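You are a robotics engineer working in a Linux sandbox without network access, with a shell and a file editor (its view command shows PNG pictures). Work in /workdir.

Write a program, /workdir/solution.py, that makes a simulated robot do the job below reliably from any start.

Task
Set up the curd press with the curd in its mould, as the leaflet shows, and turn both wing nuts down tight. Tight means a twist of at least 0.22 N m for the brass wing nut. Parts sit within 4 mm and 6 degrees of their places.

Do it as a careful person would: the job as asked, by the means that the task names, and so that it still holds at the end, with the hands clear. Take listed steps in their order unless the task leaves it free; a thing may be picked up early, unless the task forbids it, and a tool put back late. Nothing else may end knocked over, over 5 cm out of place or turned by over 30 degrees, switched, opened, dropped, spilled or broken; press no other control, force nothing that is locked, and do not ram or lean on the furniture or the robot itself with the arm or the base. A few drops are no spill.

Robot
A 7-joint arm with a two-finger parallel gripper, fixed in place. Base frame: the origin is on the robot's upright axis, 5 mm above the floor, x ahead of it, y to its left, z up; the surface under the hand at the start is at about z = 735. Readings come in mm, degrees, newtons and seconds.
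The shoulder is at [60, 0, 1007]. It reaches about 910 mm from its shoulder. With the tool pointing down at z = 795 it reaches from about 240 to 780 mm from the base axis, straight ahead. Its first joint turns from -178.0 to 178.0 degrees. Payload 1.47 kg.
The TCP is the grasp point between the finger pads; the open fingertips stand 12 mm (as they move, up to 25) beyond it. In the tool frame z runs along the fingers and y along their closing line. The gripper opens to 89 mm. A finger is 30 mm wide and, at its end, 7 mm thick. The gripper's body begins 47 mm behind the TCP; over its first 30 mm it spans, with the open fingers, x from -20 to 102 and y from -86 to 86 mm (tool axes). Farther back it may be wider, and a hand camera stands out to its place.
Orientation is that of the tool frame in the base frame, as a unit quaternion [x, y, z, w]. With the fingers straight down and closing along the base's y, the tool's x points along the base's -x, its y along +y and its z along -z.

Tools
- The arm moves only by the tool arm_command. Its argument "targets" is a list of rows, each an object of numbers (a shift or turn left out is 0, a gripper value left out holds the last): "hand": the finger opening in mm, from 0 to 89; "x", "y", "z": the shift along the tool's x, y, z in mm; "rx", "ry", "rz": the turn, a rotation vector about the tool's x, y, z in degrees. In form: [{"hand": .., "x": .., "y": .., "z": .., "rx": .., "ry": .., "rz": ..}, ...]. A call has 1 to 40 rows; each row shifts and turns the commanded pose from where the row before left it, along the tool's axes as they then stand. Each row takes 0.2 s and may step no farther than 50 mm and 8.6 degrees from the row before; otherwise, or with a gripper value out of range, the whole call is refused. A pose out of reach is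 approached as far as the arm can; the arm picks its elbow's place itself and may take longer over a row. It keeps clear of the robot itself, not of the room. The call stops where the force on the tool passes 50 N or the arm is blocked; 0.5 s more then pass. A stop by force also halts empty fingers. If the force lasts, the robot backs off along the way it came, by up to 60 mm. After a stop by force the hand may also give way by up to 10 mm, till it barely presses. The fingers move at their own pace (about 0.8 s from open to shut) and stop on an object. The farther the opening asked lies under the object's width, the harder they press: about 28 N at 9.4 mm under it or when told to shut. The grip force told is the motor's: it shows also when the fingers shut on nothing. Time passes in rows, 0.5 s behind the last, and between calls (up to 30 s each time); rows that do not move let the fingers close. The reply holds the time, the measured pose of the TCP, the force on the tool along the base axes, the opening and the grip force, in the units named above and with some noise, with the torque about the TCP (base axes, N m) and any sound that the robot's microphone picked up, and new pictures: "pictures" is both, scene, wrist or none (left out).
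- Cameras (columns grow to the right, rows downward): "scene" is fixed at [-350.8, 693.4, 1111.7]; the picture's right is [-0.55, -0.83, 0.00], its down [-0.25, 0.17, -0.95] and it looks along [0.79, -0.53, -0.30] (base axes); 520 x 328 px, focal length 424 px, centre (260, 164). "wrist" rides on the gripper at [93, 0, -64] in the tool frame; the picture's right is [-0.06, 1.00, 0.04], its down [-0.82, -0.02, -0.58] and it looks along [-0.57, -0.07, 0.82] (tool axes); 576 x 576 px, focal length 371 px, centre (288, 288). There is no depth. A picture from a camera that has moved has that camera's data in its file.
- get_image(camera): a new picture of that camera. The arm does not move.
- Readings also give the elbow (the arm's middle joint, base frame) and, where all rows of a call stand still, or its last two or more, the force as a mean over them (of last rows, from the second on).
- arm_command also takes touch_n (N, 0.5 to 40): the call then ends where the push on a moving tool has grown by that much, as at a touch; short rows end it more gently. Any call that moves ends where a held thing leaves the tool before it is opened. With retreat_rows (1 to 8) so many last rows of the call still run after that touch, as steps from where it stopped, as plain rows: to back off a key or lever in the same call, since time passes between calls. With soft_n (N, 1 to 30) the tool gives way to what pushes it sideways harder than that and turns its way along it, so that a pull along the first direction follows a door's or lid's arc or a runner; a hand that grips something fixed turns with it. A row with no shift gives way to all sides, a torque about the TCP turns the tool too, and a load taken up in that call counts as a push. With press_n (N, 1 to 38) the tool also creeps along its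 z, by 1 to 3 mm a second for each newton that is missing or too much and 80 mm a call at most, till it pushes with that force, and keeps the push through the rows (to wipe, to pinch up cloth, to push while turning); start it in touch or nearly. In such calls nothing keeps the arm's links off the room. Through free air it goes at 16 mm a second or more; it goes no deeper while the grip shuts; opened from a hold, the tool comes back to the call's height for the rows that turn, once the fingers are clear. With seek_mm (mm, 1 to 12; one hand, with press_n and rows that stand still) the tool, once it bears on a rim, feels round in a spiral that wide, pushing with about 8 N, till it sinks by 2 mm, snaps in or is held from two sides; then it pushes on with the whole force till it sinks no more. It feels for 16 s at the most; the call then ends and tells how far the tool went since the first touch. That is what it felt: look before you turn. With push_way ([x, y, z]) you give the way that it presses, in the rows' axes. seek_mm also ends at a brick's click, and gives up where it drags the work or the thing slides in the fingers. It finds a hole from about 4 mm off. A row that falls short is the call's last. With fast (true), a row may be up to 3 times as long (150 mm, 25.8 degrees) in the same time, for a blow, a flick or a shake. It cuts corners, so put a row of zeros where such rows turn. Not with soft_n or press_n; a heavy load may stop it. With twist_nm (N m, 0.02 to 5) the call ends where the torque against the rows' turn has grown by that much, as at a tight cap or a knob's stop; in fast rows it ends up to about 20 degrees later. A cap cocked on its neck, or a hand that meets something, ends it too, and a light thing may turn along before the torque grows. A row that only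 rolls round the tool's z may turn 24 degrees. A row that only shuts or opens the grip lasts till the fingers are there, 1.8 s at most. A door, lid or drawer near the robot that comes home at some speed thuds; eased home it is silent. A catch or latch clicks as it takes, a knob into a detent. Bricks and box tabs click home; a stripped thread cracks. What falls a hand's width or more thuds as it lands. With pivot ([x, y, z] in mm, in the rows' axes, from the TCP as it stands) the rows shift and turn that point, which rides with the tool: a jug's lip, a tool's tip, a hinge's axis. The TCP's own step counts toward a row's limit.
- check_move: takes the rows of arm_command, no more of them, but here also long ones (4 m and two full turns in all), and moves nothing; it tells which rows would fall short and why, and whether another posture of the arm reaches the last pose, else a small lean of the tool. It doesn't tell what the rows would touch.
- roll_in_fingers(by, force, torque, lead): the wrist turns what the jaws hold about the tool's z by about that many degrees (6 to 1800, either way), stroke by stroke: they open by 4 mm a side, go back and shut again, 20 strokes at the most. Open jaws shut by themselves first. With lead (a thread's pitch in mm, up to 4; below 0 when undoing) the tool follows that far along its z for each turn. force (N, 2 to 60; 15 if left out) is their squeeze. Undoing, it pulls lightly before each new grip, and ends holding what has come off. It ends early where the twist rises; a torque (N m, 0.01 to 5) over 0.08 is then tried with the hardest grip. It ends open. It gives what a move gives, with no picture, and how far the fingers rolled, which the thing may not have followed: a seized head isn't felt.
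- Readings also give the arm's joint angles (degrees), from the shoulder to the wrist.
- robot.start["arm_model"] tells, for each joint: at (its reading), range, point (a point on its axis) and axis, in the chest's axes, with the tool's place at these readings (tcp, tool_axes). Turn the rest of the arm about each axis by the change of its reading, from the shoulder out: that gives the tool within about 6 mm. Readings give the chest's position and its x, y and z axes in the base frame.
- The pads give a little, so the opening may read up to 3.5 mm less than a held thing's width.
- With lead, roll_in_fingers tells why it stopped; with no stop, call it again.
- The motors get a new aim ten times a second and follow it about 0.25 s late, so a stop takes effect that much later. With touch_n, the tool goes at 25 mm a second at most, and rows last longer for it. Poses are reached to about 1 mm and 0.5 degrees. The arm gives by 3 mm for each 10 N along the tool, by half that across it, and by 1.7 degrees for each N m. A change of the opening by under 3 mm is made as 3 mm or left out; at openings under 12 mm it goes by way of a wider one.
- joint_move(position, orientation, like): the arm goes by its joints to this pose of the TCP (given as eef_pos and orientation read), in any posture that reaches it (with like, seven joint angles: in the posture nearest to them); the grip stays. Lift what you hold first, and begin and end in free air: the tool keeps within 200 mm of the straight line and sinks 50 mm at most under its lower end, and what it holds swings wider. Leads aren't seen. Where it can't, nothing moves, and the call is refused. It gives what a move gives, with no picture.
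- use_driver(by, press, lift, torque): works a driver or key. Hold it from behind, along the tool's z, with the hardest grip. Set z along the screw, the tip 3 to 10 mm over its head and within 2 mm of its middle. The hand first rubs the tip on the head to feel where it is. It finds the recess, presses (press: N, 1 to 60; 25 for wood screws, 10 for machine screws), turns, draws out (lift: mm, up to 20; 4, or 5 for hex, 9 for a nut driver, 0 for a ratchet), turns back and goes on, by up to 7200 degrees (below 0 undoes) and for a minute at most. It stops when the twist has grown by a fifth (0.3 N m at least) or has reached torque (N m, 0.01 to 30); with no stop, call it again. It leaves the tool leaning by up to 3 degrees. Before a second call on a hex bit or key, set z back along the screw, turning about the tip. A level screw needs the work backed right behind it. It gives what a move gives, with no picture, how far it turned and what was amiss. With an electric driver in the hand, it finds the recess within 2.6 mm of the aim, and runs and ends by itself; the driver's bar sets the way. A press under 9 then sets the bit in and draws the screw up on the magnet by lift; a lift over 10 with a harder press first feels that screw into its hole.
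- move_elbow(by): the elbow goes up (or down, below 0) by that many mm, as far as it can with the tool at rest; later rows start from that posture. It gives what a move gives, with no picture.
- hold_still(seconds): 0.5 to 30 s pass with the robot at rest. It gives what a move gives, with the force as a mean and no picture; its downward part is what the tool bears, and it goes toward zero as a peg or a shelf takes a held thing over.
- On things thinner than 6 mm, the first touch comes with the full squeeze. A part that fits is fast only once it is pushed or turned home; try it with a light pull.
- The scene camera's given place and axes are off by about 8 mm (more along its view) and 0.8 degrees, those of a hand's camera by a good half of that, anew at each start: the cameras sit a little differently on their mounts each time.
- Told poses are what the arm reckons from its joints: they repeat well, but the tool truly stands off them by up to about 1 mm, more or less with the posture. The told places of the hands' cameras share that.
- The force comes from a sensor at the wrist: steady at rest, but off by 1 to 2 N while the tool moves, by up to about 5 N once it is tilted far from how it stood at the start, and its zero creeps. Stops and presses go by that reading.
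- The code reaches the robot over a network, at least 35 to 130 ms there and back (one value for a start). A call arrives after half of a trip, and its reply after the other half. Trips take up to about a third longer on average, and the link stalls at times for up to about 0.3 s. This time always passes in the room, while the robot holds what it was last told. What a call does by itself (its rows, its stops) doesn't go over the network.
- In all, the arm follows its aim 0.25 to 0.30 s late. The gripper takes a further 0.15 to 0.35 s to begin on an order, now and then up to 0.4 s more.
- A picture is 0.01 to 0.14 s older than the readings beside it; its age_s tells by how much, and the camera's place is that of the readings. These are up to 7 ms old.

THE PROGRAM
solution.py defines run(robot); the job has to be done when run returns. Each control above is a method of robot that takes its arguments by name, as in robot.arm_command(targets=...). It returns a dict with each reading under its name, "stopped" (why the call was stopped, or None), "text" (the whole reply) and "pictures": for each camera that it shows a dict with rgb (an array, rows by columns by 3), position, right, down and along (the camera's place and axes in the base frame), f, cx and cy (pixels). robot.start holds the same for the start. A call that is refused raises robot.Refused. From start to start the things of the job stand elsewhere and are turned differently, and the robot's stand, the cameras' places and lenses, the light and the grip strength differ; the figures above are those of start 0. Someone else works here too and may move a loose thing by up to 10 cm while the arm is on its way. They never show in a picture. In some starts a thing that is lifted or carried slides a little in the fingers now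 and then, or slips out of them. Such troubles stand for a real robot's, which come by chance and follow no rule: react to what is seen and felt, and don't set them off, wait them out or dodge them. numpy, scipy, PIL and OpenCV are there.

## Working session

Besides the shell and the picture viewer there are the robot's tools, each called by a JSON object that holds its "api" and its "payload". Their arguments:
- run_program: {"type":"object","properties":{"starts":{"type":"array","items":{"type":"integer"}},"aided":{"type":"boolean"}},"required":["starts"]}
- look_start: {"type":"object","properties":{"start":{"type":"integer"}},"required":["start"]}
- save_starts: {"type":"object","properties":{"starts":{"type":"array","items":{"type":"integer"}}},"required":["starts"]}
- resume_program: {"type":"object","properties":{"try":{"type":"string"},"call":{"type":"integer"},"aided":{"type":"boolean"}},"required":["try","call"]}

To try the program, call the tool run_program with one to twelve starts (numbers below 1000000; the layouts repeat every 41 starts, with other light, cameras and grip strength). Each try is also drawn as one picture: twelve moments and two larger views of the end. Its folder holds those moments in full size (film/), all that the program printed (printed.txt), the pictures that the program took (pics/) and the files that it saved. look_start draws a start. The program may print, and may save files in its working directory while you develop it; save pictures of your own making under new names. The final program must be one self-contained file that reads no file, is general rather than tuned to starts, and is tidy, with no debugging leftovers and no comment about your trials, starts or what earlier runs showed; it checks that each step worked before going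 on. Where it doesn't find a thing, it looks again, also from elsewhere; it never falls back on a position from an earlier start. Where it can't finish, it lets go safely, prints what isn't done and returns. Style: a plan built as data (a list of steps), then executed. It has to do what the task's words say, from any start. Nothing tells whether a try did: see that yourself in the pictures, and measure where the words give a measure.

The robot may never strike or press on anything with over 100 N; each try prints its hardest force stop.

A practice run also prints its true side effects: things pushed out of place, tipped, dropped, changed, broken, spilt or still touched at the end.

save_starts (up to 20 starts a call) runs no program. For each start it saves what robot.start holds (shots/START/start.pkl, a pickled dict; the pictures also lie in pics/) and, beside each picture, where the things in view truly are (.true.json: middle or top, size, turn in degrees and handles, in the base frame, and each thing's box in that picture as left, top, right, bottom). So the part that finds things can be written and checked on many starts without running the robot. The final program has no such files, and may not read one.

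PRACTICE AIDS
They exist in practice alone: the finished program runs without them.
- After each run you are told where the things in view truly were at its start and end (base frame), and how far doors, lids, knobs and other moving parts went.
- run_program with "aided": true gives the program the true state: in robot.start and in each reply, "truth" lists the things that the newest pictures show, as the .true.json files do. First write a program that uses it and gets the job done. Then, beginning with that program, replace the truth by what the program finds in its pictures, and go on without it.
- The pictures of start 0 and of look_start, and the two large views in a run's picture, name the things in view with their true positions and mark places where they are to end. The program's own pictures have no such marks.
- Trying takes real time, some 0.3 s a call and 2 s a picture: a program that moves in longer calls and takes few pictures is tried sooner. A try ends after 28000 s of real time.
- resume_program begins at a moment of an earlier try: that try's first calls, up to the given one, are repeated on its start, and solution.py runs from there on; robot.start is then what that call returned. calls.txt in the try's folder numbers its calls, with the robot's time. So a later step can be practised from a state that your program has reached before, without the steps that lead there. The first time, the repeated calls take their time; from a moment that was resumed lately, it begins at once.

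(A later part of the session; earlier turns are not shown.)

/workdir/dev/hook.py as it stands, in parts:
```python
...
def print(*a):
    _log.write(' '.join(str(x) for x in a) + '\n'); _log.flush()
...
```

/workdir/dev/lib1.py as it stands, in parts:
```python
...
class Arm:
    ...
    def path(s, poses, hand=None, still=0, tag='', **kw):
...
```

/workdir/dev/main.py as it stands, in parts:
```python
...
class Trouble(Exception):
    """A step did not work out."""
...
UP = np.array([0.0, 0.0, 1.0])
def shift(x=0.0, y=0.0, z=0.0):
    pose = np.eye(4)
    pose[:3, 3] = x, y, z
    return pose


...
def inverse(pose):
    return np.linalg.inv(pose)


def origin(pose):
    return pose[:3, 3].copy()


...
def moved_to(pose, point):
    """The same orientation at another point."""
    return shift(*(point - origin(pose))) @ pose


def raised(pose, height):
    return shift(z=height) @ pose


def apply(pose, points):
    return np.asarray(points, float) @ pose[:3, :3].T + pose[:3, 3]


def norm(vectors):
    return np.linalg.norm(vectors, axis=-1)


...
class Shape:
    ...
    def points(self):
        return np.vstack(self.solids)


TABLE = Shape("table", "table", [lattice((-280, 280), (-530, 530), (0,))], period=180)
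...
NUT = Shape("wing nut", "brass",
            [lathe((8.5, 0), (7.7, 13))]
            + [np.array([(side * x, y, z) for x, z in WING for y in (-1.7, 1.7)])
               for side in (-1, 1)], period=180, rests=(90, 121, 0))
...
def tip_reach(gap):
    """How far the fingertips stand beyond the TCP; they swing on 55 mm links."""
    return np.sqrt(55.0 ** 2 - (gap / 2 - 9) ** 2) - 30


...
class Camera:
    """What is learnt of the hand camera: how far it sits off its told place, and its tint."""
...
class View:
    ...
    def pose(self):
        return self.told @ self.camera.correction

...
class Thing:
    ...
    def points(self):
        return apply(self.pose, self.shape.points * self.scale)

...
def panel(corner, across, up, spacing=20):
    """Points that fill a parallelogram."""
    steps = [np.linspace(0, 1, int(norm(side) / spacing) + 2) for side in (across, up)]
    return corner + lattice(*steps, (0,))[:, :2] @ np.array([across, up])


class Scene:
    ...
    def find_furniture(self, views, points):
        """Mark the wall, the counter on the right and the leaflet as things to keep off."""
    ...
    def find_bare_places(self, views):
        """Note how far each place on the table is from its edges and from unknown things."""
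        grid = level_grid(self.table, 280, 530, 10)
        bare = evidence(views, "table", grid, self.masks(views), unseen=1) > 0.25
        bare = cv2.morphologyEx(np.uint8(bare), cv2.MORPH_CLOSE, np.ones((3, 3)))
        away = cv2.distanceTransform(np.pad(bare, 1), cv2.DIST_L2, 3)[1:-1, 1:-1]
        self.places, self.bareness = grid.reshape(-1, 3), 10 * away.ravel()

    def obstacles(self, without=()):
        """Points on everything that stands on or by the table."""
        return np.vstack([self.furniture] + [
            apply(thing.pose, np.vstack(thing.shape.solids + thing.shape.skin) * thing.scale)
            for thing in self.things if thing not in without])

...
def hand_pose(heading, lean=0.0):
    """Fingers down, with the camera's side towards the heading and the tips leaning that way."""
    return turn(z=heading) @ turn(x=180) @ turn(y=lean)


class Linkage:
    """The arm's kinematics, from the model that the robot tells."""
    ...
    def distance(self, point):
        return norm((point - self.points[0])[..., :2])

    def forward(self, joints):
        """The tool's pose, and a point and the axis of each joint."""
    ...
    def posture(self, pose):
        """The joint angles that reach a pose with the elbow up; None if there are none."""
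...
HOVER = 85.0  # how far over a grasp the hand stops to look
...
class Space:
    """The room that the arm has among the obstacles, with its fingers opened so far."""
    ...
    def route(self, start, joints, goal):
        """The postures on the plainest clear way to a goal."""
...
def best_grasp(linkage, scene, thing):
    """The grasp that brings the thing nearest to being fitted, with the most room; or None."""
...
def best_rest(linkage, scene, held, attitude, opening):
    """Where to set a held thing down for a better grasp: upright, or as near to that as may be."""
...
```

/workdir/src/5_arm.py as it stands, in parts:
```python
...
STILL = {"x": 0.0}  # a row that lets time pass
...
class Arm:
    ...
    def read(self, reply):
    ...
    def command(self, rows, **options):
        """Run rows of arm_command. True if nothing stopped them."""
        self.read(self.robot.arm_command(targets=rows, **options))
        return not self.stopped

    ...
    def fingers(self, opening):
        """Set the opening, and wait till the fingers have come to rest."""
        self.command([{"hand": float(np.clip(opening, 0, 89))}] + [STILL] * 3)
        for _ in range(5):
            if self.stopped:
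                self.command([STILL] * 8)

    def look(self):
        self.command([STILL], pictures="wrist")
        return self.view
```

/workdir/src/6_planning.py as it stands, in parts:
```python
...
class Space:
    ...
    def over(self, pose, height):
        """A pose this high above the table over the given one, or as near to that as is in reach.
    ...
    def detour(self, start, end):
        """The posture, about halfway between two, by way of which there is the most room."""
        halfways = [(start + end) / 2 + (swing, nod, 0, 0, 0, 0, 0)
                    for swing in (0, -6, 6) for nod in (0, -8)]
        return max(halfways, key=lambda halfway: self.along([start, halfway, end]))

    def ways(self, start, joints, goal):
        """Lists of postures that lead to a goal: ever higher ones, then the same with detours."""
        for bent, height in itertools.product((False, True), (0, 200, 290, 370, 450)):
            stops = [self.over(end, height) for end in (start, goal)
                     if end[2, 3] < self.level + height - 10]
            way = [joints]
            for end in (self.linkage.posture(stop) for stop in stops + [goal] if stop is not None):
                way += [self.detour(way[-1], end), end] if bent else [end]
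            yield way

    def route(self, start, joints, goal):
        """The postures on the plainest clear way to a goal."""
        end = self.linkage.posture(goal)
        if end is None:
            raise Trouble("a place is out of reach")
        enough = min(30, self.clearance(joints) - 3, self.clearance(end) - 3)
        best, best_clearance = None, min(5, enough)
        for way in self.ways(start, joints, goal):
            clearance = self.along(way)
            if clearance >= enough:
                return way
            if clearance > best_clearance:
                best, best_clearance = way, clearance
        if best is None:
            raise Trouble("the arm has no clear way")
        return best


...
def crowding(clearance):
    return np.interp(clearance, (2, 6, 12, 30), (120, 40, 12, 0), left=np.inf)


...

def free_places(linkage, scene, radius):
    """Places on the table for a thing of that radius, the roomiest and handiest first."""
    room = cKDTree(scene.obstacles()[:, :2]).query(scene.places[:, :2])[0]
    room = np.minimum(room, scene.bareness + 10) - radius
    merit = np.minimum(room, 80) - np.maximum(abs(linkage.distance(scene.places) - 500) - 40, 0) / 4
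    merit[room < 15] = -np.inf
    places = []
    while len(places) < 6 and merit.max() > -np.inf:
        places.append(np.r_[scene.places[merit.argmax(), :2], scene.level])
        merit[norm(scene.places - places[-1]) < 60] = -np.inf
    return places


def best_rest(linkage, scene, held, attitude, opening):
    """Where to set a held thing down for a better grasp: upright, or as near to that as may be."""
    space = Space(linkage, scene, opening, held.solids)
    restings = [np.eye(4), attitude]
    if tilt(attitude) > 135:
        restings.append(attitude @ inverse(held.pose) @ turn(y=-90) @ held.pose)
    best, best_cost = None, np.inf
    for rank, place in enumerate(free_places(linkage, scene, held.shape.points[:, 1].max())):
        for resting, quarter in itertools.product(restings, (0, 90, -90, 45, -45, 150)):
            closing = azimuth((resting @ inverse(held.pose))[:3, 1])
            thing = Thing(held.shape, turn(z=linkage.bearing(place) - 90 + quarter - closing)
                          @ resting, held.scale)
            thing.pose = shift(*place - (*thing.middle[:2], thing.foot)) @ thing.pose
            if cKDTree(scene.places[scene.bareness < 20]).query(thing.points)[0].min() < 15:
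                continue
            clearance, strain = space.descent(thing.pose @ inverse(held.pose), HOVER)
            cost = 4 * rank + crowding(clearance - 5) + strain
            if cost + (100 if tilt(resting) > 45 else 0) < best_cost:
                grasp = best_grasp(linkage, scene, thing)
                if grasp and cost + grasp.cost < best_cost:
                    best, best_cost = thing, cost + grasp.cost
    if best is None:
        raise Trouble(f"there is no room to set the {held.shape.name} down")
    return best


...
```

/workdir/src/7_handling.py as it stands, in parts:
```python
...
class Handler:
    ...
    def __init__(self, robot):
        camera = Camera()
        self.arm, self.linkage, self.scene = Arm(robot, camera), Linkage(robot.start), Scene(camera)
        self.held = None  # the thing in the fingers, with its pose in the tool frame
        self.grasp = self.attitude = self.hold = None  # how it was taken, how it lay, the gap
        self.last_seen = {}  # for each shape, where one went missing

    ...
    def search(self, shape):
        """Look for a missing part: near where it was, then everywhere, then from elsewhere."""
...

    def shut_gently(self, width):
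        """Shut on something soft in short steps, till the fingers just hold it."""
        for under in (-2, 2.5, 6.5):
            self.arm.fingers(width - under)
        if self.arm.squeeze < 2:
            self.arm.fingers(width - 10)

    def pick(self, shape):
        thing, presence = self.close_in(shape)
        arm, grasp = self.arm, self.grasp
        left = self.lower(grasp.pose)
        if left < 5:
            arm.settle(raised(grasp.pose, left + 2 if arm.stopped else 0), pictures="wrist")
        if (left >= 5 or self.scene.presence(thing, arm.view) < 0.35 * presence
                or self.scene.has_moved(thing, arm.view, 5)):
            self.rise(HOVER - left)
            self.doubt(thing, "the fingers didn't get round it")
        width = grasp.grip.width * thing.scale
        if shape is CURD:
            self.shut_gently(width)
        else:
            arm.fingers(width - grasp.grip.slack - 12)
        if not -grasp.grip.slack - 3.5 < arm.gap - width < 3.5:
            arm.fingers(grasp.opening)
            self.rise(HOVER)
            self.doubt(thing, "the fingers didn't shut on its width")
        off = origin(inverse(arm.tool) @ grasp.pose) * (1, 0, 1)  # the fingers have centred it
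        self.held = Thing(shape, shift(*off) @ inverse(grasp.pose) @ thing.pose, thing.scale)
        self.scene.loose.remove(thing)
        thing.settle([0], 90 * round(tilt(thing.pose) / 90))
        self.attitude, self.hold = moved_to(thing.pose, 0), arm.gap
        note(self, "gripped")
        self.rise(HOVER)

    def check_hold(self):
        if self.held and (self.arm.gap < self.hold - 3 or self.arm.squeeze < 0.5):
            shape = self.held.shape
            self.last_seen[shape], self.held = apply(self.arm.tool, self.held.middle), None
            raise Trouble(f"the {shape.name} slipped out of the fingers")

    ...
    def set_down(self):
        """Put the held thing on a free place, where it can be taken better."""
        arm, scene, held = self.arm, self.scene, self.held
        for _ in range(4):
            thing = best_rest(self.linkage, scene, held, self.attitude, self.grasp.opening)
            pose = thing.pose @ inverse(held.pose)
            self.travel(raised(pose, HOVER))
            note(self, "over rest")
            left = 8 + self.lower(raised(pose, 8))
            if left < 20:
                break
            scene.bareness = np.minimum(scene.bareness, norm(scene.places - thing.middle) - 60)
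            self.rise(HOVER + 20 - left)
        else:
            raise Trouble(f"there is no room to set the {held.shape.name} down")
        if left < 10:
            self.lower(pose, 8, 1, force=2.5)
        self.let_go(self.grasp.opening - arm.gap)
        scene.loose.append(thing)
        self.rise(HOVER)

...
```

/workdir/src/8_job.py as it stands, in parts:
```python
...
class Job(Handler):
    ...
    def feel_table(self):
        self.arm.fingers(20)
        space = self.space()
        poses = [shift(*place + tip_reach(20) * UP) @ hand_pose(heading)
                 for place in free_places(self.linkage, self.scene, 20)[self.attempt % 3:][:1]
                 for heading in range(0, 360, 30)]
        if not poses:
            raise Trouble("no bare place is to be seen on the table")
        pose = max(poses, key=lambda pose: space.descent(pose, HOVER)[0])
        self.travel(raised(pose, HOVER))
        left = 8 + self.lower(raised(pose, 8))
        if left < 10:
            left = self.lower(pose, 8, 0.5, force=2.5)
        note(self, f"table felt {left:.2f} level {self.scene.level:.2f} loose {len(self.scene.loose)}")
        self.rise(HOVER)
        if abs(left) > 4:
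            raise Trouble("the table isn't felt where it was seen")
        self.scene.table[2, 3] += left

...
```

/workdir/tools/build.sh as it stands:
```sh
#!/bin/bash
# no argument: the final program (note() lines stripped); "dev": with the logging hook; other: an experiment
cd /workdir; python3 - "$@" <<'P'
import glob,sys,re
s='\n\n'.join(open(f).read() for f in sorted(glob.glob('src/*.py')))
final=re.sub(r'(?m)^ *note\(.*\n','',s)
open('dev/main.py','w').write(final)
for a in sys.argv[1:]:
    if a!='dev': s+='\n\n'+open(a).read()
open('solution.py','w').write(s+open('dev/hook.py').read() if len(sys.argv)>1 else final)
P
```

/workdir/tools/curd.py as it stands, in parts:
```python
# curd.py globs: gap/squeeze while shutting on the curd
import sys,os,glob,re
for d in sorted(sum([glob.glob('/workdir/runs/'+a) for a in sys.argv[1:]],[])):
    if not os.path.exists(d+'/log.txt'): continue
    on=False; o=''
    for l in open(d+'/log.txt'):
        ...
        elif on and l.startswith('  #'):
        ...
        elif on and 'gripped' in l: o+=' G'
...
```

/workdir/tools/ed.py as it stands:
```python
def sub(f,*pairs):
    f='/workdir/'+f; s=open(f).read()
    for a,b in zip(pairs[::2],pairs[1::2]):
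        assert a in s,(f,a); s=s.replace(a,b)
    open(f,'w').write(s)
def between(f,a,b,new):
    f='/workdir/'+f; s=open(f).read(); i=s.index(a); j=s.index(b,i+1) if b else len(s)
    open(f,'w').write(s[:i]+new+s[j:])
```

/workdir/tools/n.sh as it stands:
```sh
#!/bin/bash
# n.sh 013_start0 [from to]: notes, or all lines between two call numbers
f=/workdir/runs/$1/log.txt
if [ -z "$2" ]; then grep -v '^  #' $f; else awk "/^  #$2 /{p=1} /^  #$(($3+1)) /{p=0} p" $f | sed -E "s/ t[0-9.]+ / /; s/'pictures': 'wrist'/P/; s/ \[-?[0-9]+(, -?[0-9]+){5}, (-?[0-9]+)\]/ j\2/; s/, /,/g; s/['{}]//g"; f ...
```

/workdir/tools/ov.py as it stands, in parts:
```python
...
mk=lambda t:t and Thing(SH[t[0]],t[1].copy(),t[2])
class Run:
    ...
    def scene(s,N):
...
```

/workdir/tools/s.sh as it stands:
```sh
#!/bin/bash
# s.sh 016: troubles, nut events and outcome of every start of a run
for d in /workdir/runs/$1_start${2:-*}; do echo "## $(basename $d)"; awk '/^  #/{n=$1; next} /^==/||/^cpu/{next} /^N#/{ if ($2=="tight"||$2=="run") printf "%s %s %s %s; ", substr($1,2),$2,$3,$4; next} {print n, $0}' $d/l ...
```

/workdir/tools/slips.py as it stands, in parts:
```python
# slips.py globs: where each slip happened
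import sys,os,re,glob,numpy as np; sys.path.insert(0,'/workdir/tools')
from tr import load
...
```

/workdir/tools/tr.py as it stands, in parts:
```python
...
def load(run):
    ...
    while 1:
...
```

```bash
cd /workdir && cat > /tmp/e7.py <<'EOF'
import sys; sys.path.insert(0,'/workdir/tools')
from ed import *
between('src/7_handling.py','    def shut_gently','    def pick(self','''    def shut_gently(self, width):
        """Shut on something soft from close by, till the fingers just hold it."""
        for under in (-1.5, 4.3):
            self.arm.fingers(width - under)
        if self.arm.mean_squeeze() < 1:
            self.arm.fingers(width - 7.3)

''')
between('src/7_handling.py','    def check_hold','            shape = self.held.shape','''    def check_hold(self):
        arm = self.arm
        if self.held and (arm.gap < self.hold - 3 or arm.squeeze < 0.5 > arm.mean_squeeze()):
''')
sub('src/7_handling.py','''(arm.gap < self.hold - 3 or arm.squeeze < 0.5 > arm.mean_squeeze()):''','''(arm.gap < self.hold - 3
                          or arm.squeeze < 0.5 and arm.mean_squeeze() < 0.4):''')
sub('src/5_arm.py','''    def look(self):''','''    def mean_squeeze(self):
        """The grip force over several readings; a light grip is lost in the noise of one."""
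        readings = []
        for _ in range(4):
            self.command([STILL])
            readings.append(self.squeeze)
        return np.mean(readings)

    def look(self):''')
EOF
python3 /tmp/e7.py; tools/build.sh dev; python3 tools/slips.py '0[12][3-7]*' 2>&1 | cut -c1-170 | tail -40
```

```text
016_start14 curd pick 4 calls 2 dt 5.2 moved [ -65. -228.   82.] 
016_start22 curd pick 3 calls 1 dt 2.2 moved [-0.  0. 85.] stopped in row 6: 
016_start4 wing nut pick 10 calls 1 dt 1.9 moved [-0.  0. 84.] stopped in row 6: 
017_start12 curd pick 3 calls 1 dt 1.9 moved [-1. -0. 85.] 
017_start24 curd pick 3 calls 1 dt 1.9 moved [-1.  0. 86.] 
017_start24 pusher block pick 6 calls 1 dt 1.9 moved [ 1. -1. 85.] 
017_start3 curd pick 3 calls 1 dt 1.9 moved [ 0.  0. 85.] 
017_start3 wing nut pick 15 calls 8 dt 17.8 moved [ 119. -554.  108.] 
017_start5 pusher block pick 6 calls 1 dt 1.9 moved [ 0. -1. 80.] stopped in row 6: 
017_start6 pressure bar pick 7 calls 1 dt 1.5 moved [ 0. -0. 62.] stopped in row 5: 
017_start6 wing nut pick 11 calls 2 dt 6.9 moved [-12.  16.  85.] the held thing lef
017_start9 drip dish pick 1 calls 3 dt 4.7 moved [104. -16. 259.] the held thing lef
023_start24 wing nut pick 12 calls 1 dt 2.1 moved [-0. -1. 86.] stopped in row 6: 
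023_start5 wing nut pick 11 calls 3 dt 6.4 moved [125. -29. 104.] the held thing lef
023_start5 wing nut pick 16 calls 1 dt 1.7 moved [-1.  0. 85.] stopped in row 6: 
024_start24 spacer pick 8 calls 3 dt 4.9 moved [-23. 342. 219.] the held thing lef
024_start31 mould pick 3 calls 1 dt 1.5 moved [ 0.  0. 66.] stopped in row 5: 
024_start31 pressure bar pick 15 calls 11 dt 21.2 moved [ 222. -118.  252.] 
Traceback (most recent call last):
  File "/workdir/tools/slips.py", line 11, in <module>
    print(os.path.basename(d),l.split(': the ')[1].split(' slip')[0],'pick',picks,'calls',n-g,'dt %.1f'%(b['time']-a['time']),'moved',(np.array(b['eef_pos'])-a['eef_pos']
                              ~~~~~~~~~~~~~~~~~^^^
IndexError: list index out of range
```

```bash
cd /workdir && grep -c mean_squeeze src/5_arm.py src/7_handling.py; cat > tools/falls.py <<'EOF'
# falls.py globs: where slipped parts came to rest, in the table's frame
import sys,os,re; sys.path.insert(0,'/workdir/tools')
from ov import *
from tr import load
for d in sorted(sum([glob.glob('/workdir/runs/'+a) for a in sys.argv[1:]],[])):
    if not os.path.exists(d+'/log.txt') or 'slipped' not in open(d+'/log.txt').read(): continue
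    C=load(os.path.basename(d)); notes=[]; f=open(d+'/notes.pkl','rb')
    while True:
        try: notes.append(pickle.load(f))
        except EOFError: break
    for l in open(d+'/log.txt'):
        if l.startswith('  #'): n=int(l.split()[0][1:])
        elif m:=re.search(r': the (.*) slipped',l):
            T=notes[-1]['table']; I=inverse(T); nx=[N for N in notes if N['n']>n and N['text']=='tracked' and N['thing'][0]==m[1]]
            a,b=(apply(I,C[k][2]['eef_pos']).astype(int) for k in (n-1,n))
            e=[apply(I,mk(t).middle)[:2].astype(int) for t in nx[0]['loose'] if t[0]==m[1]] if nx else []
            print(os.path.basename(d),m[1],C[n][0][0],a,b,'->',*e)
EOF
python3 tools/falls.py '016*' '017*' '02[3478]*' | grep -E 'nut|spacer'
```

```text
src/5_arm.py:1
src/7_handling.py:2
016_start4 wing nut a [-257 -188   27] [-257 -187  111] -> [-208 -213] [-171 -428]
017_start3 wing nut a [-188 -291   55] [-188 -291  134] -> [-229 -270]
017_start6 wing nut j [-216 -405  110] [-211 -385  111] -> [ -50 -212]
023_start24 wing nut a [-131  -86   26] [-131  -87  112] -> [-128  -69]
023_start5 wing nut j [-195 -319  200] [ -77 -371  131] -> [-119 -483] [ -61 -433]
023_start5 wing nut a [-187 -326   26] [-188 -326  111] -> [-164 -353]
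024_start24 spacer j [-223 -331  200] [-50 -35 247] -> [ -6 -83]
027_start31 wing nut j [-181 -219  290] [-147 -177  290] -> [-215 -494] [-150 -177]
027_start31 wing nut a [-196 -213   27] [-196 -213   85] -> [-193 -213]
027_start31 wing nut a [-175 -223   34] [-177 -220  110] -> [-211 -193]
027_start36 wing nut a [ -54 -282   25] [ -54 -282  106] -> [-224    1] [ -40 -320]
028_start102 wing nut j [-207 -374  111] [-208 -373  200] ->
028_start104 wing nut a [-181 -171   29] [-181 -171   88] -> [-180 -170]
028_start116 wing nut a [-209  239   25] [-208  239  110] -> [-190  194]
```

```bash
cd /workdir && cat > tools/t9.py <<'EOF'
# t9.py globs: plan the nuts' way to standing; prints each rest's distance from the table's edge
import sys,os; sys.path.insert(0,'/workdir/tools')
from ov import *
from tr import load
E=[];K=[]
for d in sorted(sum([glob.glob('/workdir/runs/'+a) for a in sys.argv[1:]],[])):
    R=Run.__new__(Run); R.calls=load(os.path.basename(d)); R.notes=[]; R.cam=Camera(); f=open(d+'/notes.pkl','rb')
    while True:
        try: R.notes.append(pickle.load(f))
        except EOFError: break
    N=[N for N in R.notes if N['text']=='tracked' and N['thing'][0]=='wing nut']
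    if not N: continue
    S,_=R.scene(N[0]); L=Linkage(R.calls[0][2]); S.find_furniture([],np.zeros((0,3)))
    for c in S.leaflet: S.furniture=np.vstack([S.furniture,panel(c[0],c[2]-c[0],c[1]-c[0],15)])
    S.find_bare_places([]); o=[]; t0=time.time()
    for th in [t for t in S.loose if t.shape is NUT]:
        s=''
        for k in range(5):
            g=best_grasp(L,S,th); S.loose.remove(th)
            if not g or g.square: s+=' ok%.0f'%g.cost if g else ' NONE'; break
            held=Thing(NUT,inverse(g.pose)@th.pose,th.scale); a=th.middle
            th=best_rest(L,S,held,moved_to(th.pose,0),g.opening)
            sp=Space(L,S,g.opening-12,held.solids); h=raised(g.pose,HOVER); w=sp.route(h,L.posture(h),raised(th.pose@inverse(held.pose),HOVER))
            top=max(L.forward(j)[0][2,3] for u,v in zip(w,w[1:]) for j in np.linspace(u,v,6))-S.level
            S.loose.append(th); e=min((280,530)-abs(apply(inverse(S.table),th.middle)[:2])); E.append((e,top)); s+=f' e{e:.0f} d{norm(a-th.middle):.0f} h{top:.0f}'
        o.append(s)
    print(os.path.basename(d),' |'.join(o),'%.0fs'%(time.time()-t0),flush=True)
print(len(E),np.mean(E,0),np.percentile(E,(10,90),axis=0))
EOF
python3 tools/t9.py '027*' '028*'
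```

```text
027_start31  e80 d202 h118 e80 d3 h114 ok2 | e80 d245 h115 e80 d3 h200 ok2 12s
027_start34  e80 d764 h277 e80 d60 h114 ok2 | e80 d531 h290 e80 d60 h200 ok2 13s
027_start35  e80 d149 h115 e80 d3 h200 ok2 | e80 d675 h302 e80 d440 h374 ok2 14s
027_start36  e80 d262 h205 e80 d3 h200 ok2 | e80 d150 h115 e80 d3 h200 ok2 13s
027_start37  e100 d412 h294 e80 d540 h373 ok2 | e80 d274 h212 e80 d3 h200 ok2 15s
027_start38  e80 d285 h114 ok2 | e80 d113 h114 e80 d3 h290 ok2 8s
027_start39  e80 d63 h200 ok2 | e80 d274 h224 e80 d3 h114 ok2 8s
027_start40  e80 d76 h200 e80 d3 h452 ok2 | e80 d163 h113 e80 d3 h450 ok2 15s
028_start100  e190 d112 h114 ok1 | e80 d82 h112 e80 d3 h114 ok2 8s
028_start101  e80 d54 h111 e80 d3 h114 ok1 | e80 d95 h112 e80 d3 h200 ok2 13s
028_start102  e220 d597 h298 e210 d500 h290 ok2 | e80 d108 h112 e80 d3 h200 ok1 13s
028_start103  e80 d204 h119 e80 d3 h114 ok2 | e80 d167 h114 e80 d3 h200 ok2 13s
028_start104  e80 d227 h113 e80 d3 h200 ok2 | e80 d108 h114 e80 d3 h200 ok2 15s
028_start105  e170 d143 h116 e170 d3 h114 ok2 | e80 d72 h114 ok2 8s
028_start107  e80 d116 h118 ok2 | e80 d177 h110 e80 d3 h200 ok2 8s
028_start116  e80 d764 h278 e80 d60 h114 ok2 | e80 d530 h290 e80 d60 h200 ok2 14s
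59 [ 89.8 188. ] [[ 80.  113.4]
 [ 84.  294.7]]
```

```bash
cd /workdir && cat > /tmp/e8.py <<'EOF'
import sys; sys.path.insert(0,'/workdir/tools')
from ed import *
between('src/6_planning.py','    def ways(self','    def route(self','''    def ways(self, start, joints, goal):
        """Lists of postures that lead to a goal: ever higher ones, then the same with detours."""
        posture = self.linkage.posture
        halfway = self.linkage.forward((joints + posture(goal)) / 2)[0]
        halfway = posture(moved_to(halfway, origin(start + goal) / 2 + 15 * UP))
        for bent, height in itertools.product((False, True), (0, 200, 290, 370, 450)):
            stops = [self.over(end, height) for end in (start, goal)
                     if end[2, 3] < self.level + height - 10]
            way = [joints]
            for end in (posture(stop) for stop in stops + [goal] if stop is not None):
                way += [self.detour(way[-1], end), end] if bent else [end]
            yield way
            if len(way) == 2 and halfway is not None and norm(origin(goal - start)) < 300:
                yield [joints, halfway, way[-1]]

''')
between('src/6_planning.py','def free_places(','    places = []','''def free_places(linkage, scene, radius, near):
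    """Places on the table for a thing of that radius, each with its merit, the best first.

    A good place is roomy, handy for the arm, far from the table's edges and not far to go.
    """
    room = cKDTree(scene.obstacles()[:, :2]).query(scene.places[:, :2])[0]
    room = np.minimum(room, scene.bareness + 10) - radius
    to_edges = TABLE.points.max(axis=0) - abs(apply(inverse(scene.table), scene.places))
    merit = (np.minimum(room, 80) + np.minimum(to_edges[:, :2].min(axis=1), 200) / 3
             - np.maximum(abs(linkage.distance(scene.places) - 500) - 40, 0) / 4
             - norm(scene.places - near) / 25)
    merit[room < 15] = -np.inf
''')
sub('src/6_planning.py','''        places.append(np.r_[scene.places[merit.argmax(), :2], scene.level])
        merit[norm(scene.places - places[-1]) < 60] = -np.inf
''','''        place = np.r_[scene.places[merit.argmax(), :2], scene.level]
        places.append((place, merit.max()))
        merit[norm(scene.places - place) < 60] = -np.inf
''','def best_rest(linkage, scene, held, attitude, opening):','def best_rest(linkage, scene, held, lay, opening):',
'''    """Where to set a held thing down for a better grasp: upright, or as near to that as may be."""
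    space = Space(linkage, scene, opening, held.solids)
''','''    """Where to set down a thing that lay at some pose: upright, or as near to that as may be."""
    space, attitude = Space(linkage, scene, opening, held.solids), moved_to(lay, 0)
''','for rank, place in enumerate(free_places(linkage, scene, held.shape.points[:, 1].max())):','for place, merit in free_places(linkage, scene, held.shape.points[:, 1].max(), origin(lay)):',
'cost = 4 * rank + crowding(clearance - 5) + strain','cost = crowding(clearance - 5) + strain - merit')
sub('src/7_handling.py','self.grasp = self.attitude = self.hold = None  # how it was taken, how it lay, the gap','self.grasp = self.lay = self.hold = None  # how it was taken, where it lay, the gap',
'self.attitude, self.hold = moved_to(thing.pose, 0), arm.gap','self.lay, self.hold = thing.pose, arm.gap','held, self.attitude,','held, self.lay,')
between('src/8_job.py','        space = self.space()\n        poses = [shift(*place','        pose = max(poses','''        space = self.space()
        places = free_places(self.linkage, self.scene, 20, self.scene.base.middle)
        if not places:
            raise Trouble("no bare place is to be seen on the table")
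        point = places[self.attempt % len(places)][0] + tip_reach(20) * UP
        poses = [shift(*point) @ hand_pose(heading) for heading in range(0, 360, 30)]
''')
sub('tools/t9.py','moved_to(th.pose,0)','th.pose')
EOF
python3 /tmp/e8.py; tools/build.sh dev; (python3 tools/t9.py '027*' > /tmp/a.txt & python3 tools/t9.py '028*'; wait; cat /tmp/a.txt)
```

```text
028_start100  e200 d105 h114 ok2 | e200 d124 h112 e200 d10 h114 ok5 10s
028_start101  e200 d126 h110 e200 d3 h128 ok1 | e200 d66 h110 e200 d70 h200 ok1 18s
028_start102  e210 d87 h111 e210 d10 h114 ok2 | e200 d98 h112 e200 d3 h114 ok2 16s
028_start103  e200 d665 h204 e200 d3 h114 ok0 | e200 d458 h292 e200 d3 h128 ok0 21s
028_start104  e140 d223 h113 e200 d67 h128 ok0 | e200 d379 h290 e200 d60 h128 ok0 18s
028_start105  e200 d143 h115 e200 d10 h114 ok2 | e200 d144 h114 ok2 10s
028_start107  e220 d662 h378 ok2 | e230 d423 h293 e240 d11 h128 ok2 11s
028_start116  e140 d698 h276 e200 d60 h114 ok0 | e200 d162 h117 e200 d60 h128 ok0 19s
29 [199.7 155.6] [[200.  111.5]
 [212.  290.4]]
027_start31  e200 d83 h113 e200 d3 h114 ok0 | e140 d265 h115 e200 d72 h128 ok0 14s
027_start34  e200 d196 h114 e200 d0 h110 e200 d60 h128 ok0 | e200 d162 h117 e200 d60 h128 ok0 22s
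027_start35  e200 d122 h111 e200 d60 h128 ok2 | e200 d677 h291 e200 d10 h128 ok0 14s
027_start36  e190 d291 h299 e200 d51 h128 ok2 | e200 d29 h111 e200 d500 h290 ok2 20s
027_start37  e200 d49 h114 e200 d3 h114 ok0 | e200 d389 h310 e200 d60 h127 ok1 18s
027_start38  e200 d102 h114 ok2 | e200 d209 h114 e200 d60 h128 ok2 10s
027_start39  e200 d207 h128 ok2 | e210 d330 h305 e200 d61 h114 ok2 13s
027_start40  e200 d206 h113 e200 d60 h128 ok2 | e200 d128 h114 e200 d3 h114 ok2 18s
31 [198.1 148. ] [[200.  113.1]
 [200.  290.6]]
```

```bash
cd /workdir && sed -i 's/thing.settle(\[0\], 90/thing.settle([self.scene.level], 90/' src/7_handling.py && tools/build.sh dev && grep -c "to_edges" solution.py; tools/n.sh 028_start100 | grep -A6 -B2 'N#367'; echo; tools/n.sh 028_start102 | grep -A4 -B1 'N#42 '; echo; tools/n.sh 028_start103 | grep -A4 -B1 'N#47 '; tools/n.sh 028_start103 42 46
```

```text
2
N#354 over rest held 
N#363 tracked wing nut [578. 132.6 754.8] foot 0.0 
N#367 doubt wing nut [578. 132.6 754.8] foot 0.0 
put on the first wing nut: the wing nut wasn't taken: the fingers didn't get round it
N#381 base press base [383.1 287.7 761.8] foot -1.2 
N#393 tracked wing nut [594.8 63.2 754.8] foot 0.0 
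N#397 gripped held 
N#401 over seat held 
N#403 gate held 

N#38 tracked drip dish [436.5 139.3 759.6] foot 0.0 
N#42 doubt drip dish [436.5 139.3 759.6] foot 0.0 
put the drip dish in the ring: the drip dish wasn't taken: the fingers didn't get round it
N#56 base press base [414.6 -80.6 768.5] foot -0.3 
N#68 tracked drip dish [379. 100.4 759.6] foot 0.0 
N#72 gripped held 

N#41 tracked drip dish [360.8 565. 750.1] foot 0.0 
N#47 doubt drip dish [360.8 565. 750.1] foot 0.0 
put the drip dish in the ring: the drip dish wasn't taken: the fingers didn't shut on its width
N#61 base press base [451.3 358.2 757.8] foot -0.7 
N#75 tracked drip dish [405.3 577.1 750.1] foot 0.0 
N#79 gripped held 
 #42 j [310.5,552.9,857.2] F [-0.1,0.0,0.2] Tz 0.01 gap 16.4 0.1 j149 
 #43 a [312.1,552.1,772.2] F [-0.2,0.3,0.5] Tz 0.0 gap 16.4 0.1 j151 touch_n: 4.0 
 #44 a [310.5,553.9,772.1] F [-0.2,0.2,0.46] Tz 0.0 gap 16.4 0.1 j152 P 
 #45 a [310.5,553.9,772.1] F [-0.18,0.21,0.34] Tz 0.0 gap 0.0 22.5 j152 
 #46 a [310.5,553.9,772.1] F [-0.16,0.22,0.37] Tz 0.0 gap 16.8 0.1 j152 
```

{"api": "run_program", "payload": {"starts": [123,124,125,126,127,129,130,132]}}

```text
start 123: the program ran to its end; ended at 1563 s after 606 calls; force stops 0; side effects: none; picture: runs/031_start123/film.png
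truly, at the start (base frame, mm): curd press base middle [465.0, 148.0, 836.0], turned -56.0 degrees; steel drip dish middle [274.0, 255.0, 746.0], turned -45.0 degrees; white mould middle [264.0, 520.0, 774.0], turned -77.0 degrees; round curd middle [199.0, 385.0, 756.0], turned 13.0 degrees; blue follower disc middle [147.0, 493.0, 754.0], turned -144.0 degrees; wooden pusher block middle [388.0, 22.0, 758.0], turned -149.0 degrees; pressure bar middle [580.0, -82.0, 744.0], turned 114.0 degrees; black spacer middle [613.0, -316.0, 744.0], turned 164.0 degrees; black spacer middle [539.0, -115.0, 744.0], turned 30.0 degrees; brass wing nut middle [715.0, -79.0, 743.0], turned 116.0 degrees; brass wing nut middle [561.0, -193.0, 743.0], turned -107.0 degrees
truly, at the end (base frame, mm): curd press base middle [465.0, 148.0, 836.0], turned -56.0 degrees; steel drip dish middle [464.0, 148.0, 785.0], turned 106.0 degrees; white mould middle [464.0, 148.0, 811.0], turned -172.0 degrees; blue follower disc middle [465.0, 149.0, 843.0], turned 122.0 degrees; wooden pusher block middle [464.0, 148.0, 859.0], turned -24.0 degrees; pressure bar middle [465.0, 149.0, 891.0], turned 123.0 degrees; black spacer middle [417.0, 220.0, 909.0], turned 75.0 degrees; black spacer middle [512.0, 78.0, 909.0], turned 64.0 degrees; brass wing nut middle [417.0, 219.0, 930.0], turned -52.0 degrees; brass wing nut middle [512.0, 77.0, 930.0], turned -81.0 degrees; leaflet middle [663.0, 240.0, 862.0], turned -59.0 degrees; small slate board middle [305.0, 520.0, 738.0], turned -11.0 degrees
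truly, parts that move: baking counter top first drawer slides from 0 (shut) to 435 (open) mm: 0 at the start, 0 to 0 on the way, 0 at the end; baking counter second first drawer slides from 0 (shut) to 435 (open) mm: 0 at the start, 0 to 0 on the way, 0 at the end

start 124: the program ran to its end; ended at 1649 s after 638 calls; force stops 0; side effects: none; picture: runs/031_start124/film.png
truly, at the start (base frame, mm): curd press base middle [509.0, 306.0, 842.0], turned -69.0 degrees; steel drip dish middle [325.0, 461.0, 758.0], turned -46.0 degrees; white mould middle [446.0, 551.0, 779.0], turned 170.0 degrees; round curd middle [312.0, 748.0, 768.0], turned 68.0 degrees; blue follower disc middle [173.0, 629.0, 766.0], turned -98.0 degrees; wooden pusher block middle [718.0, -83.0, 769.0], turned -38.0 degrees; pressure bar middle [748.0, 114.0, 756.0], turned -62.0 degrees; black spacer middle [708.0, 279.0, 756.0], turned 60.0 degrees; black spacer middle [607.0, 57.0, 756.0], turned -178.0 degrees; brass wing nut middle [833.0, 200.0, 756.0], turned -73.0 degrees; brass wing nut middle [635.0, 159.0, 756.0], turned 116.0 degrees; small slate board middle [317.0, 612.0, 751.0], turned -104.0 degrees
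truly, at the end (base frame, mm): curd press base middle [509.0, 306.0, 842.0], turned -70.0 degrees; steel drip dish middle [509.0, 305.0, 795.0], turned 96.0 degrees; white mould middle [509.0, 306.0, 819.0], turned 169.0 degrees; blue follower disc middle [508.0, 306.0, 848.0], turned -53.0 degrees; wooden pusher block middle [509.0, 306.0, 863.0], turned -104.0 degrees; pressure bar middle [508.0, 306.0, 892.0], turned 110.0 degrees; black spacer middle [481.0, 380.0, 909.0], turned -115.0 degrees; black spacer middle [535.0, 232.0, 909.0], turned -126.0 degrees; brass wing nut middle [536.0, 232.0, 928.0], turned -29.0 degrees; brass wing nut middle [481.0, 379.0, 928.0], turned -11.0 degrees; leaflet middle [726.0, 514.0, 883.0], turned -51.0 degrees; small slate board middle [317.0, 612.0, 751.0], turned -104.0 degrees
truly, parts that move: pod machine lid turns from 0 (shut) to 95 (open) degrees: -0 at the start, -0 to -0 on the way, -0 at the end; baking counter top first drawer slides from 0 (shut) to 435 (open) mm: 0 at the start, 0 to 0 on the way, 0 at the end

start 125: the program ran to its end; ended at 1499 s after 689 calls; force stops 0; side effects: none; picture: runs/031_start125/film.png
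truly, at the start (base frame, mm): curd press base middle [536.0, 229.0, 857.0], turned -41.0 degrees; steel drip dish middle [326.0, 364.0, 760.0], turned -52.0 degrees; white mould middle [241.0, 466.0, 784.0], turned 16.0 degrees; round curd middle [408.0, 636.0, 771.0], turned 81.0 degrees; blue follower disc middle [133.0, 523.0, 769.0], turned 15.0 degrees; wooden pusher block middle [507.0, 39.0, 773.0], turned -48.0 degrees; pressure bar middle [759.0, 7.0, 758.0], turned -61.0 degrees; black spacer middle [727.0, -202.0, 758.0], turned 35.0 degrees; black spacer middle [701.0, -61.0, 758.0], turned 85.0 degrees; brass wing nut middle [843.0, 34.0, 757.0], turned -169.0 degrees; brass wing nut middle [630.0, -3.0, 757.0], turned -125.0 degrees
truly, at the end (base frame, mm): curd press base middle [536.0, 229.0, 857.0], turned -41.0 degrees; steel drip dish middle [535.0, 229.0, 803.0], turned -28.0 degrees; white mould middle [535.0, 228.0, 831.0], turned -63.0 degrees; blue follower disc middle [535.0, 229.0, 865.0], turned -68.0 degrees; wooden pusher block middle [534.0, 229.0, 882.0], turned -9.0 degrees; pressure bar middle [536.0, 230.0, 916.0], turned 139.0 degrees; black spacer middle [609.0, 138.0, 801.0], turned -34.0 degrees; black spacer middle [604.0, 169.0, 936.0], turned 89.0 degrees; brass wing nut middle [843.0, 34.0, 757.0], turned -169.0 degrees; brass wing nut middle [630.0, -3.0, 757.0], turned -125.0 degrees
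truly, parts that move: baking counter top first drawer slides from 0 (shut) to 435 (open) mm: 0 at the start, 0 to 0 on the way, 0 at the end

start 126: the program ran to its end; ended at 1577 s after 603 calls; force stops 0; side effects: none; picture: runs/031_start126/film.png
truly, at the start (base frame, mm): curd press base middle [530.0, -6.0, 846.0], turned -61.0 degrees; steel drip dish middle [412.0, 217.0, 749.0], turned -93.0 degrees; white mould middle [361.0, 346.0, 772.0], turned -87.0 degrees; round curd middle [619.0, 350.0, 759.0], turned -27.0 degrees; wooden pusher block middle [628.0, -152.0, 762.0], turned -173.0 degrees; pressure bar middle [678.0, -338.0, 747.0], turned -17.0 degrees; black spacer middle [493.0, -276.0, 747.0], turned -30.0 degrees; black spacer middle [550.0, -374.0, 747.0], turned 116.0 degrees; brass wing nut middle [537.0, -461.0, 746.0], turned -57.0 degrees; brass wing nut middle [592.0, -255.0, 746.0], turned 141.0 degrees; leaflet middle [792.0, 85.0, 879.0], turned -75.0 degrees
truly, at the end (base frame, mm): curd press base middle [529.0, -6.0, 846.0], turned -61.0 degrees; steel drip dish middle [530.0, -5.0, 791.0], turned -105.0 degrees; white mould middle [530.0, -5.0, 819.0], turned -163.0 degrees; blue follower disc middle [530.0, -6.0, 854.0], turned 15.0 degrees; wooden pusher block middle [530.0, -5.0, 871.0], turned -134.0 degrees; pressure bar middle [530.0, -5.0, 906.0], turned -61.0 degrees; black spacer middle [574.0, -86.0, 925.0], turned -21.0 degrees; black spacer middle [485.0, 75.0, 925.0], turned 130.0 degrees; brass wing nut middle [485.0, 75.0, 947.0], turned 122.0 degrees; brass wing nut middle [574.0, -86.0, 947.0], turned -167.0 degrees; leaflet middle [792.0, 85.0, 879.0], turned -75.0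 degrees; small slate board middle [510.0, 409.0, 740.0], turned -53.0 degrees
truly, parts that move: baking counter top first drawer slides from 0 (shut) to 435 (open) mm: 0 at the start, 0 to 0 on the way, 0 at the end; baking counter second first drawer slides from 0 (shut) to 435 (open) mm: 0 at the start, 0 to 0 on the way, 0 at the end

start 127: the program ran to its end; ended at 678 s after 381 calls; force stops 0; side effects: none; picture: runs/031_start127/film.png
truly, at the start (base frame, mm): curd press base middle [413.0, 355.0, 836.0], turned 83.0 degrees; steel drip dish middle [228.0, 372.0, 749.0], turned -57.0 degrees; white mould middle [87.0, 636.0, 770.0], turned -32.0 degrees; round curd middle [328.0, 527.0, 758.0], turned 135.0 degrees; blue follower disc middle [72.0, 474.0, 757.0], turned -154.0 degrees; wooden pusher block middle [651.0, 348.0, 760.0], turned -41.0 degrees; pressure bar middle [685.0, 208.0, 747.0], turned -52.0 degrees; black spacer middle [595.0, 120.0, 747.0], turned 175.0 degrees; black spacer middle [666.0, 158.0, 747.0], turned -74.0 degrees; brass wing nut middle [747.0, 44.0, 746.0], turned -9.0 degrees; brass wing nut middle [515.0, 116.0, 746.0], turned -67.0 degrees
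truly, at the end (base frame, mm): curd press base middle [413.0, 355.0, 836.0], turned 83.0 degrees; steel drip dish middle [414.0, 356.0, 788.0], turned -128.0 degrees; white mould middle [412.0, 372.0, 821.0], turned 19.0 degrees; round curd middle [328.0, 527.0, 758.0], turned 135.0 degrees; blue follower disc middle [72.0, 474.0, 757.0], turned -154.0 degrees; wooden pusher block middle [651.0, 348.0, 760.0], turned -41.0 degrees; pressure bar middle [685.0, 208.0, 747.0], turned -52.0 degrees; black spacer middle [595.0, 120.0, 747.0], turned 175.0 degrees; black spacer middle [666.0, 158.0, 747.0], turned -74.0 degrees; brass wing nut middle [747.0, 44.0, 746.0], turned -9.0 degrees; brass wing nut middle [515.0, 116.0, 746.0], turned -67.0 degrees; small slate board middle [231.0, 578.0, 741.0], turned -20.0 degrees

start 129: the program ran to its end; ended at 1714 s after 650 calls; force stops 0; side effects: none; picture: runs/031_start129/film.png
truly, at the start (base frame, mm): curd press base middle [430.0, 373.0, 828.0], turned -33.0 degrees; steel drip dish middle [196.0, 524.0, 744.0], turned -35.0 degrees; white mould middle [693.0, 229.0, 765.0], turned -62.0 degrees; round curd middle [236.0, 692.0, 759.0], turned -137.0 degrees; blue follower disc middle [84.0, 693.0, 752.0], turned 128.0 degrees; wooden pusher block middle [98.0, 568.0, 755.0], turned 148.0 degrees; pressure bar middle [614.0, 183.0, 742.0], turned 150.0 degrees; black spacer middle [544.0, 117.0, 742.0], turned 117.0 degrees; black spacer middle [533.0, 452.0, 742.0], turned -71.0 degrees; brass wing nut middle [593.0, 307.0, 742.0], turned -172.0 degrees; brass wing nut middle [636.0, 62.0, 742.0], turned 24.0 degrees; leaflet middle [577.0, 588.0, 868.0], turned -39.0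 degrees
truly, at the end (base frame, mm): curd press base middle [429.0, 373.0, 828.0], turned -33.0 degrees; steel drip dish middle [429.0, 372.0, 781.0], turned -45.0 degrees; white mould middle [430.0, 373.0, 805.0], turned -80.0 degrees; blue follower disc middle [429.0, 373.0, 835.0], turned 50.0 degrees; wooden pusher block middle [429.0, 373.0, 849.0], turned 64.0 degrees; pressure bar middle [430.0, 373.0, 879.0], turned 147.0 degrees; black spacer middle [496.0, 329.0, 896.0], turned 115.0 degrees; black spacer middle [363.0, 415.0, 896.0], turned -20.0 degrees; brass wing nut middle [362.0, 415.0, 915.0], turned -67.0 degrees; brass wing nut middle [496.0, 330.0, 915.0], turned 133.0 degrees; leaflet middle [577.0, 588.0, 868.0], turned -39.0 degrees

start 130: the program ran to its end; ended at 1738 s after 647 calls; force stops 0; side effects: none; picture: runs/031_start130/film.png
truly, at the start (base frame, mm): curd press base middle [543.0, 254.0, 839.0], turned 21.0 degrees; steel drip dish middle [394.0, 423.0, 750.0], turned 60.0 degrees; white mould middle [207.0, 503.0, 771.0], turned 102.0 degrees; round curd middle [279.0, 588.0, 760.0], turned -49.0 degrees; blue follower disc middle [133.0, 636.0, 758.0], turned -131.0 degrees; wooden pusher block middle [649.0, -42.0, 762.0], turned 39.0 degrees; pressure bar middle [800.0, 135.0, 748.0], turned 1.0 degrees; black spacer middle [600.0, 130.0, 748.0], turned 54.0 degrees; black spacer middle [695.0, 64.0, 748.0], turned 42.0 degrees; brass wing nut middle [793.0, -50.0, 747.0], turned 44.0 degrees; brass wing nut middle [646.0, 85.0, 747.0], turned -134.0 degrees
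truly, at the end (base frame, mm): curd press base middle [543.0, 253.0, 839.0], turned 21.0 degrees; steel drip dish middle [542.0, 254.0, 789.0], turned -53.0 degrees; white mould middle [543.0, 254.0, 814.0], turned 90.0 degrees; blue follower disc middle [543.0, 254.0, 846.0], turned -97.0 degrees; wooden pusher block middle [543.0, 254.0, 862.0], turned 99.0 degrees; pressure bar middle [543.0, 254.0, 893.0], turned 21.0 degrees; black spacer middle [463.0, 224.0, 911.0], turned -171.0 degrees; black spacer middle [620.0, 283.0, 911.0], turned 124.0 degrees; brass wing nut middle [621.0, 283.0, 931.0], turned 46.0 degrees; brass wing nut middle [464.0, 223.0, 932.0], turned 169.0 degrees; leaflet middle [665.0, 545.0, 861.0], turned -47.0 degrees
truly, parts that move: pod machine lid turns from 0 (shut) to 95 (open) degrees: -0 at the start, -0 to -0 on the way, -0 at the end; baking counter top first drawer slides from 0 (shut) to 435 (open) mm: 0 at the start, 0 to 0 on the way, 0 at the end; baking counter second first drawer slides from 0 (shut) to 435 (open) mm: 0 at the start, 0 to 0 on the way, 0 at the end

start 132: the program ran to its end; ended at 1452 s after 565 calls; force stops 0; side effects: none; picture: runs/031_start132/film.png
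truly, at the start (base frame, mm): curd press base middle [375.0, 351.0, 835.0], turned -45.0 degrees; steel drip dish middle [147.0, 438.0, 749.0], turned -37.0 degrees; white mould middle [7.0, 545.0, 770.0], turned -25.0 degrees; round curd middle [250.0, 541.0, 759.0], turned 113.0 degrees; blue follower disc middle [486.0, 146.0, 757.0], turned 41.0 degrees; wooden pusher block middle [-46.0, 615.0, 760.0], turned 25.0 degrees; pressure bar middle [718.0, 177.0, 747.0], turned 158.0 degrees; black spacer middle [633.0, 90.0, 747.0], turned -131.0 degrees; black spacer middle [544.0, 107.0, 747.0], turned 69.0 degrees; brass wing nut middle [609.0, 344.0, 747.0], turned 66.0 degrees; brass wing nut middle [506.0, 246.0, 747.0], turned 159.0 degrees; small slate board middle [108.0, 643.0, 741.0], turned 97.0 degrees
truly, at the end (base frame, mm): curd press base middle [374.0, 350.0, 835.0], turned -45.0 degrees; steel drip dish middle [374.0, 351.0, 787.0], turned 116.0 degrees; white mould middle [375.0, 351.0, 811.0], turned -26.0 degrees; blue follower disc middle [375.0, 351.0, 841.0], turned 141.0 degrees; wooden pusher block middle [374.0, 351.0, 857.0], turned 8.0 degrees; pressure bar middle [374.0, 351.0, 887.0], turned 136.0 degrees; black spacer middle [317.0, 407.0, 904.0], turned -62.0 degrees; black spacer middle [432.0, 294.0, 904.0], turned 72.0 degrees; brass wing nut middle [431.0, 293.0, 923.0], turned 30.0 degrees; brass wing nut middle [316.0, 407.0, 924.0], turned -162.0 degrees; leaflet middle [496.0, 603.0, 872.0], turned -37.0 degrees; small slate board middle [108.0, 643.0, 741.0], turned 97.0 degrees
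truly, parts that move: baking counter top first drawer slides from 0 (shut) to 435 (open) mm: 0 at the start, 0 to 0 on the way, 0 at the end
```

```bash
cd /workdir && tools/s.sh 031; python3 tools/curd.py '031*'
```

```text
## 031_start123
#367 run 1800 0.03; #489 run 1980 0.04; #508 run 2160 0.05; #527 run 2340 -0.03; #549 run 2520 0.13; #578 tight 2538 0.5; #593 tight 2550 0.6; #602 tight 2546 0.46; #606 DONE
## 031_start124
#162 lay follower on curd: follower slipped out of fingers
#404 run 1800 -0.02; #522 run 1980 0.04; #541 run 2160 0.02; #560 run 2340 0.03; #580 run 2520 0.12; #606 tight 2544 0.55; #624 tight 2562 0.61; #634 tight 2552 0.54; #638 DONE
## 031_start125
#179 set pusher block over knob: pusher block slipped out of fingers
#267 set pusher block over knob: pusher block slipped out of fingers
#362 slide bar over rods: pressure bar wasn't taken: fingers didn't get round it
#465 second spacer: spacer slipped out of fingers
#505 second spacer: spacer wasn't taken: it isn't where it was
#526 second spacer: spacer wasn't taken: fingers have no way to it
#560 second spacer: spacer wasn't taken: it isn't where it was
#603 second spacer: spacer wasn't taken: it isn't where it was
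#629 second spacer: spacer wasn't taken: it isn't where it was
#658 second spacer: spacer wasn't taken: it isn't where it was
#686 second spacer: spacer wasn't taken: it isn't where it was
#689 Not done: second spacer; first nut; run first nut down; second nut; run second nut down; tighten both nuts evenly; take hand away
## 031_start126
#184 slide bar over rods: pressure bar wasn't taken: fingers didn't get round it
#405 run 1800 0.0; #527 run 1980 0.0; #547 run 2160 0.09; #570 tight 2162 0.56; #590 tight 2261 0.52; #599 tight 2170 0.44; #603 DONE
## 031_start127
#76 stand mould in dish: mould slipped out of fingers
#109 stand mould in dish: mould slipped out of fingers
#128 stand mould in dish: mould isn't seen on its seat
#178 stand mould in dish: mould is nowhere to be seen
#228 stand mould in dish: mould is nowhere to be seen
#278 stand mould in dish: mould is nowhere to be seen
#328 stand mould in dish: mould is nowhere to be seen
#378 stand mould in dish: mould is nowhere to be seen
#381 Not done: stand mould in dish; curd in mould; lay follower on curd; set pusher block over knob; slide bar over rods; first spacer; second spacer; first nut; run first nut down; second nut; run second nut down; tighten both nu
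## 031_start129
#362 run 1800 0.0; #379 second nut: nut slipped out of fingers
#520 run 1980 0.05; #539 run 2160 0.01; #558 run 2340 0.05; #577 run 2519 0.01; #597 run 2700 0.12; #621 tight 2716 0.45; #637 tight 2747 0.46; #646 tight 2725 0.5; #650 DONE
## 031_start130
#120 lay follower on curd: follower slipped out of fingers
#392 run 1800 0.04; #514 run 1980 0.02; #533 run 2160 0.0; #552 run 2340 -0.01; #571 run 2520 0.04; #590 run 2700 0.06; #613 tight 2726 0.53; #634 tight 2848 0.47; #643 tight 2734 0.46; #647 DONE
## 031_start132
#362 run 1800 0.01; #488 run 1980 0.01; #507 run 2160 0.09; #531 tight 2179 0.46; #552 tight 2278 0.58; #561 tight 2187 0.43; #565 DONE
031_start123    w58.2: 60.1/0.0 54.8/1.8 G 54.3/1.2 
031_start124    w53.7: 54.8/0.1 49.9/0.4! G 49.9/1.6
   w53.7: 54.8/0.1 49.6/1.4 G 
031_start125    w62.1: 63.6/0.0 58.4/1.6 G 58.4/1.2!
   w62.1: 63.2/0.0 58.8/1.8 G 58.4/1.4 
031_start126    w62.6: 63.9/0.0 58.8/1.7 G 
031_start127 
031_start129    w54.0: 55.9/0.1 50.0/1.7! G 49.6/1.3 
031_start130    w57.4: 58.8/0.1 53.7/1.6 G 
031_start132    w55.2: 56.4/0.0 51.2/1.2 G 
```

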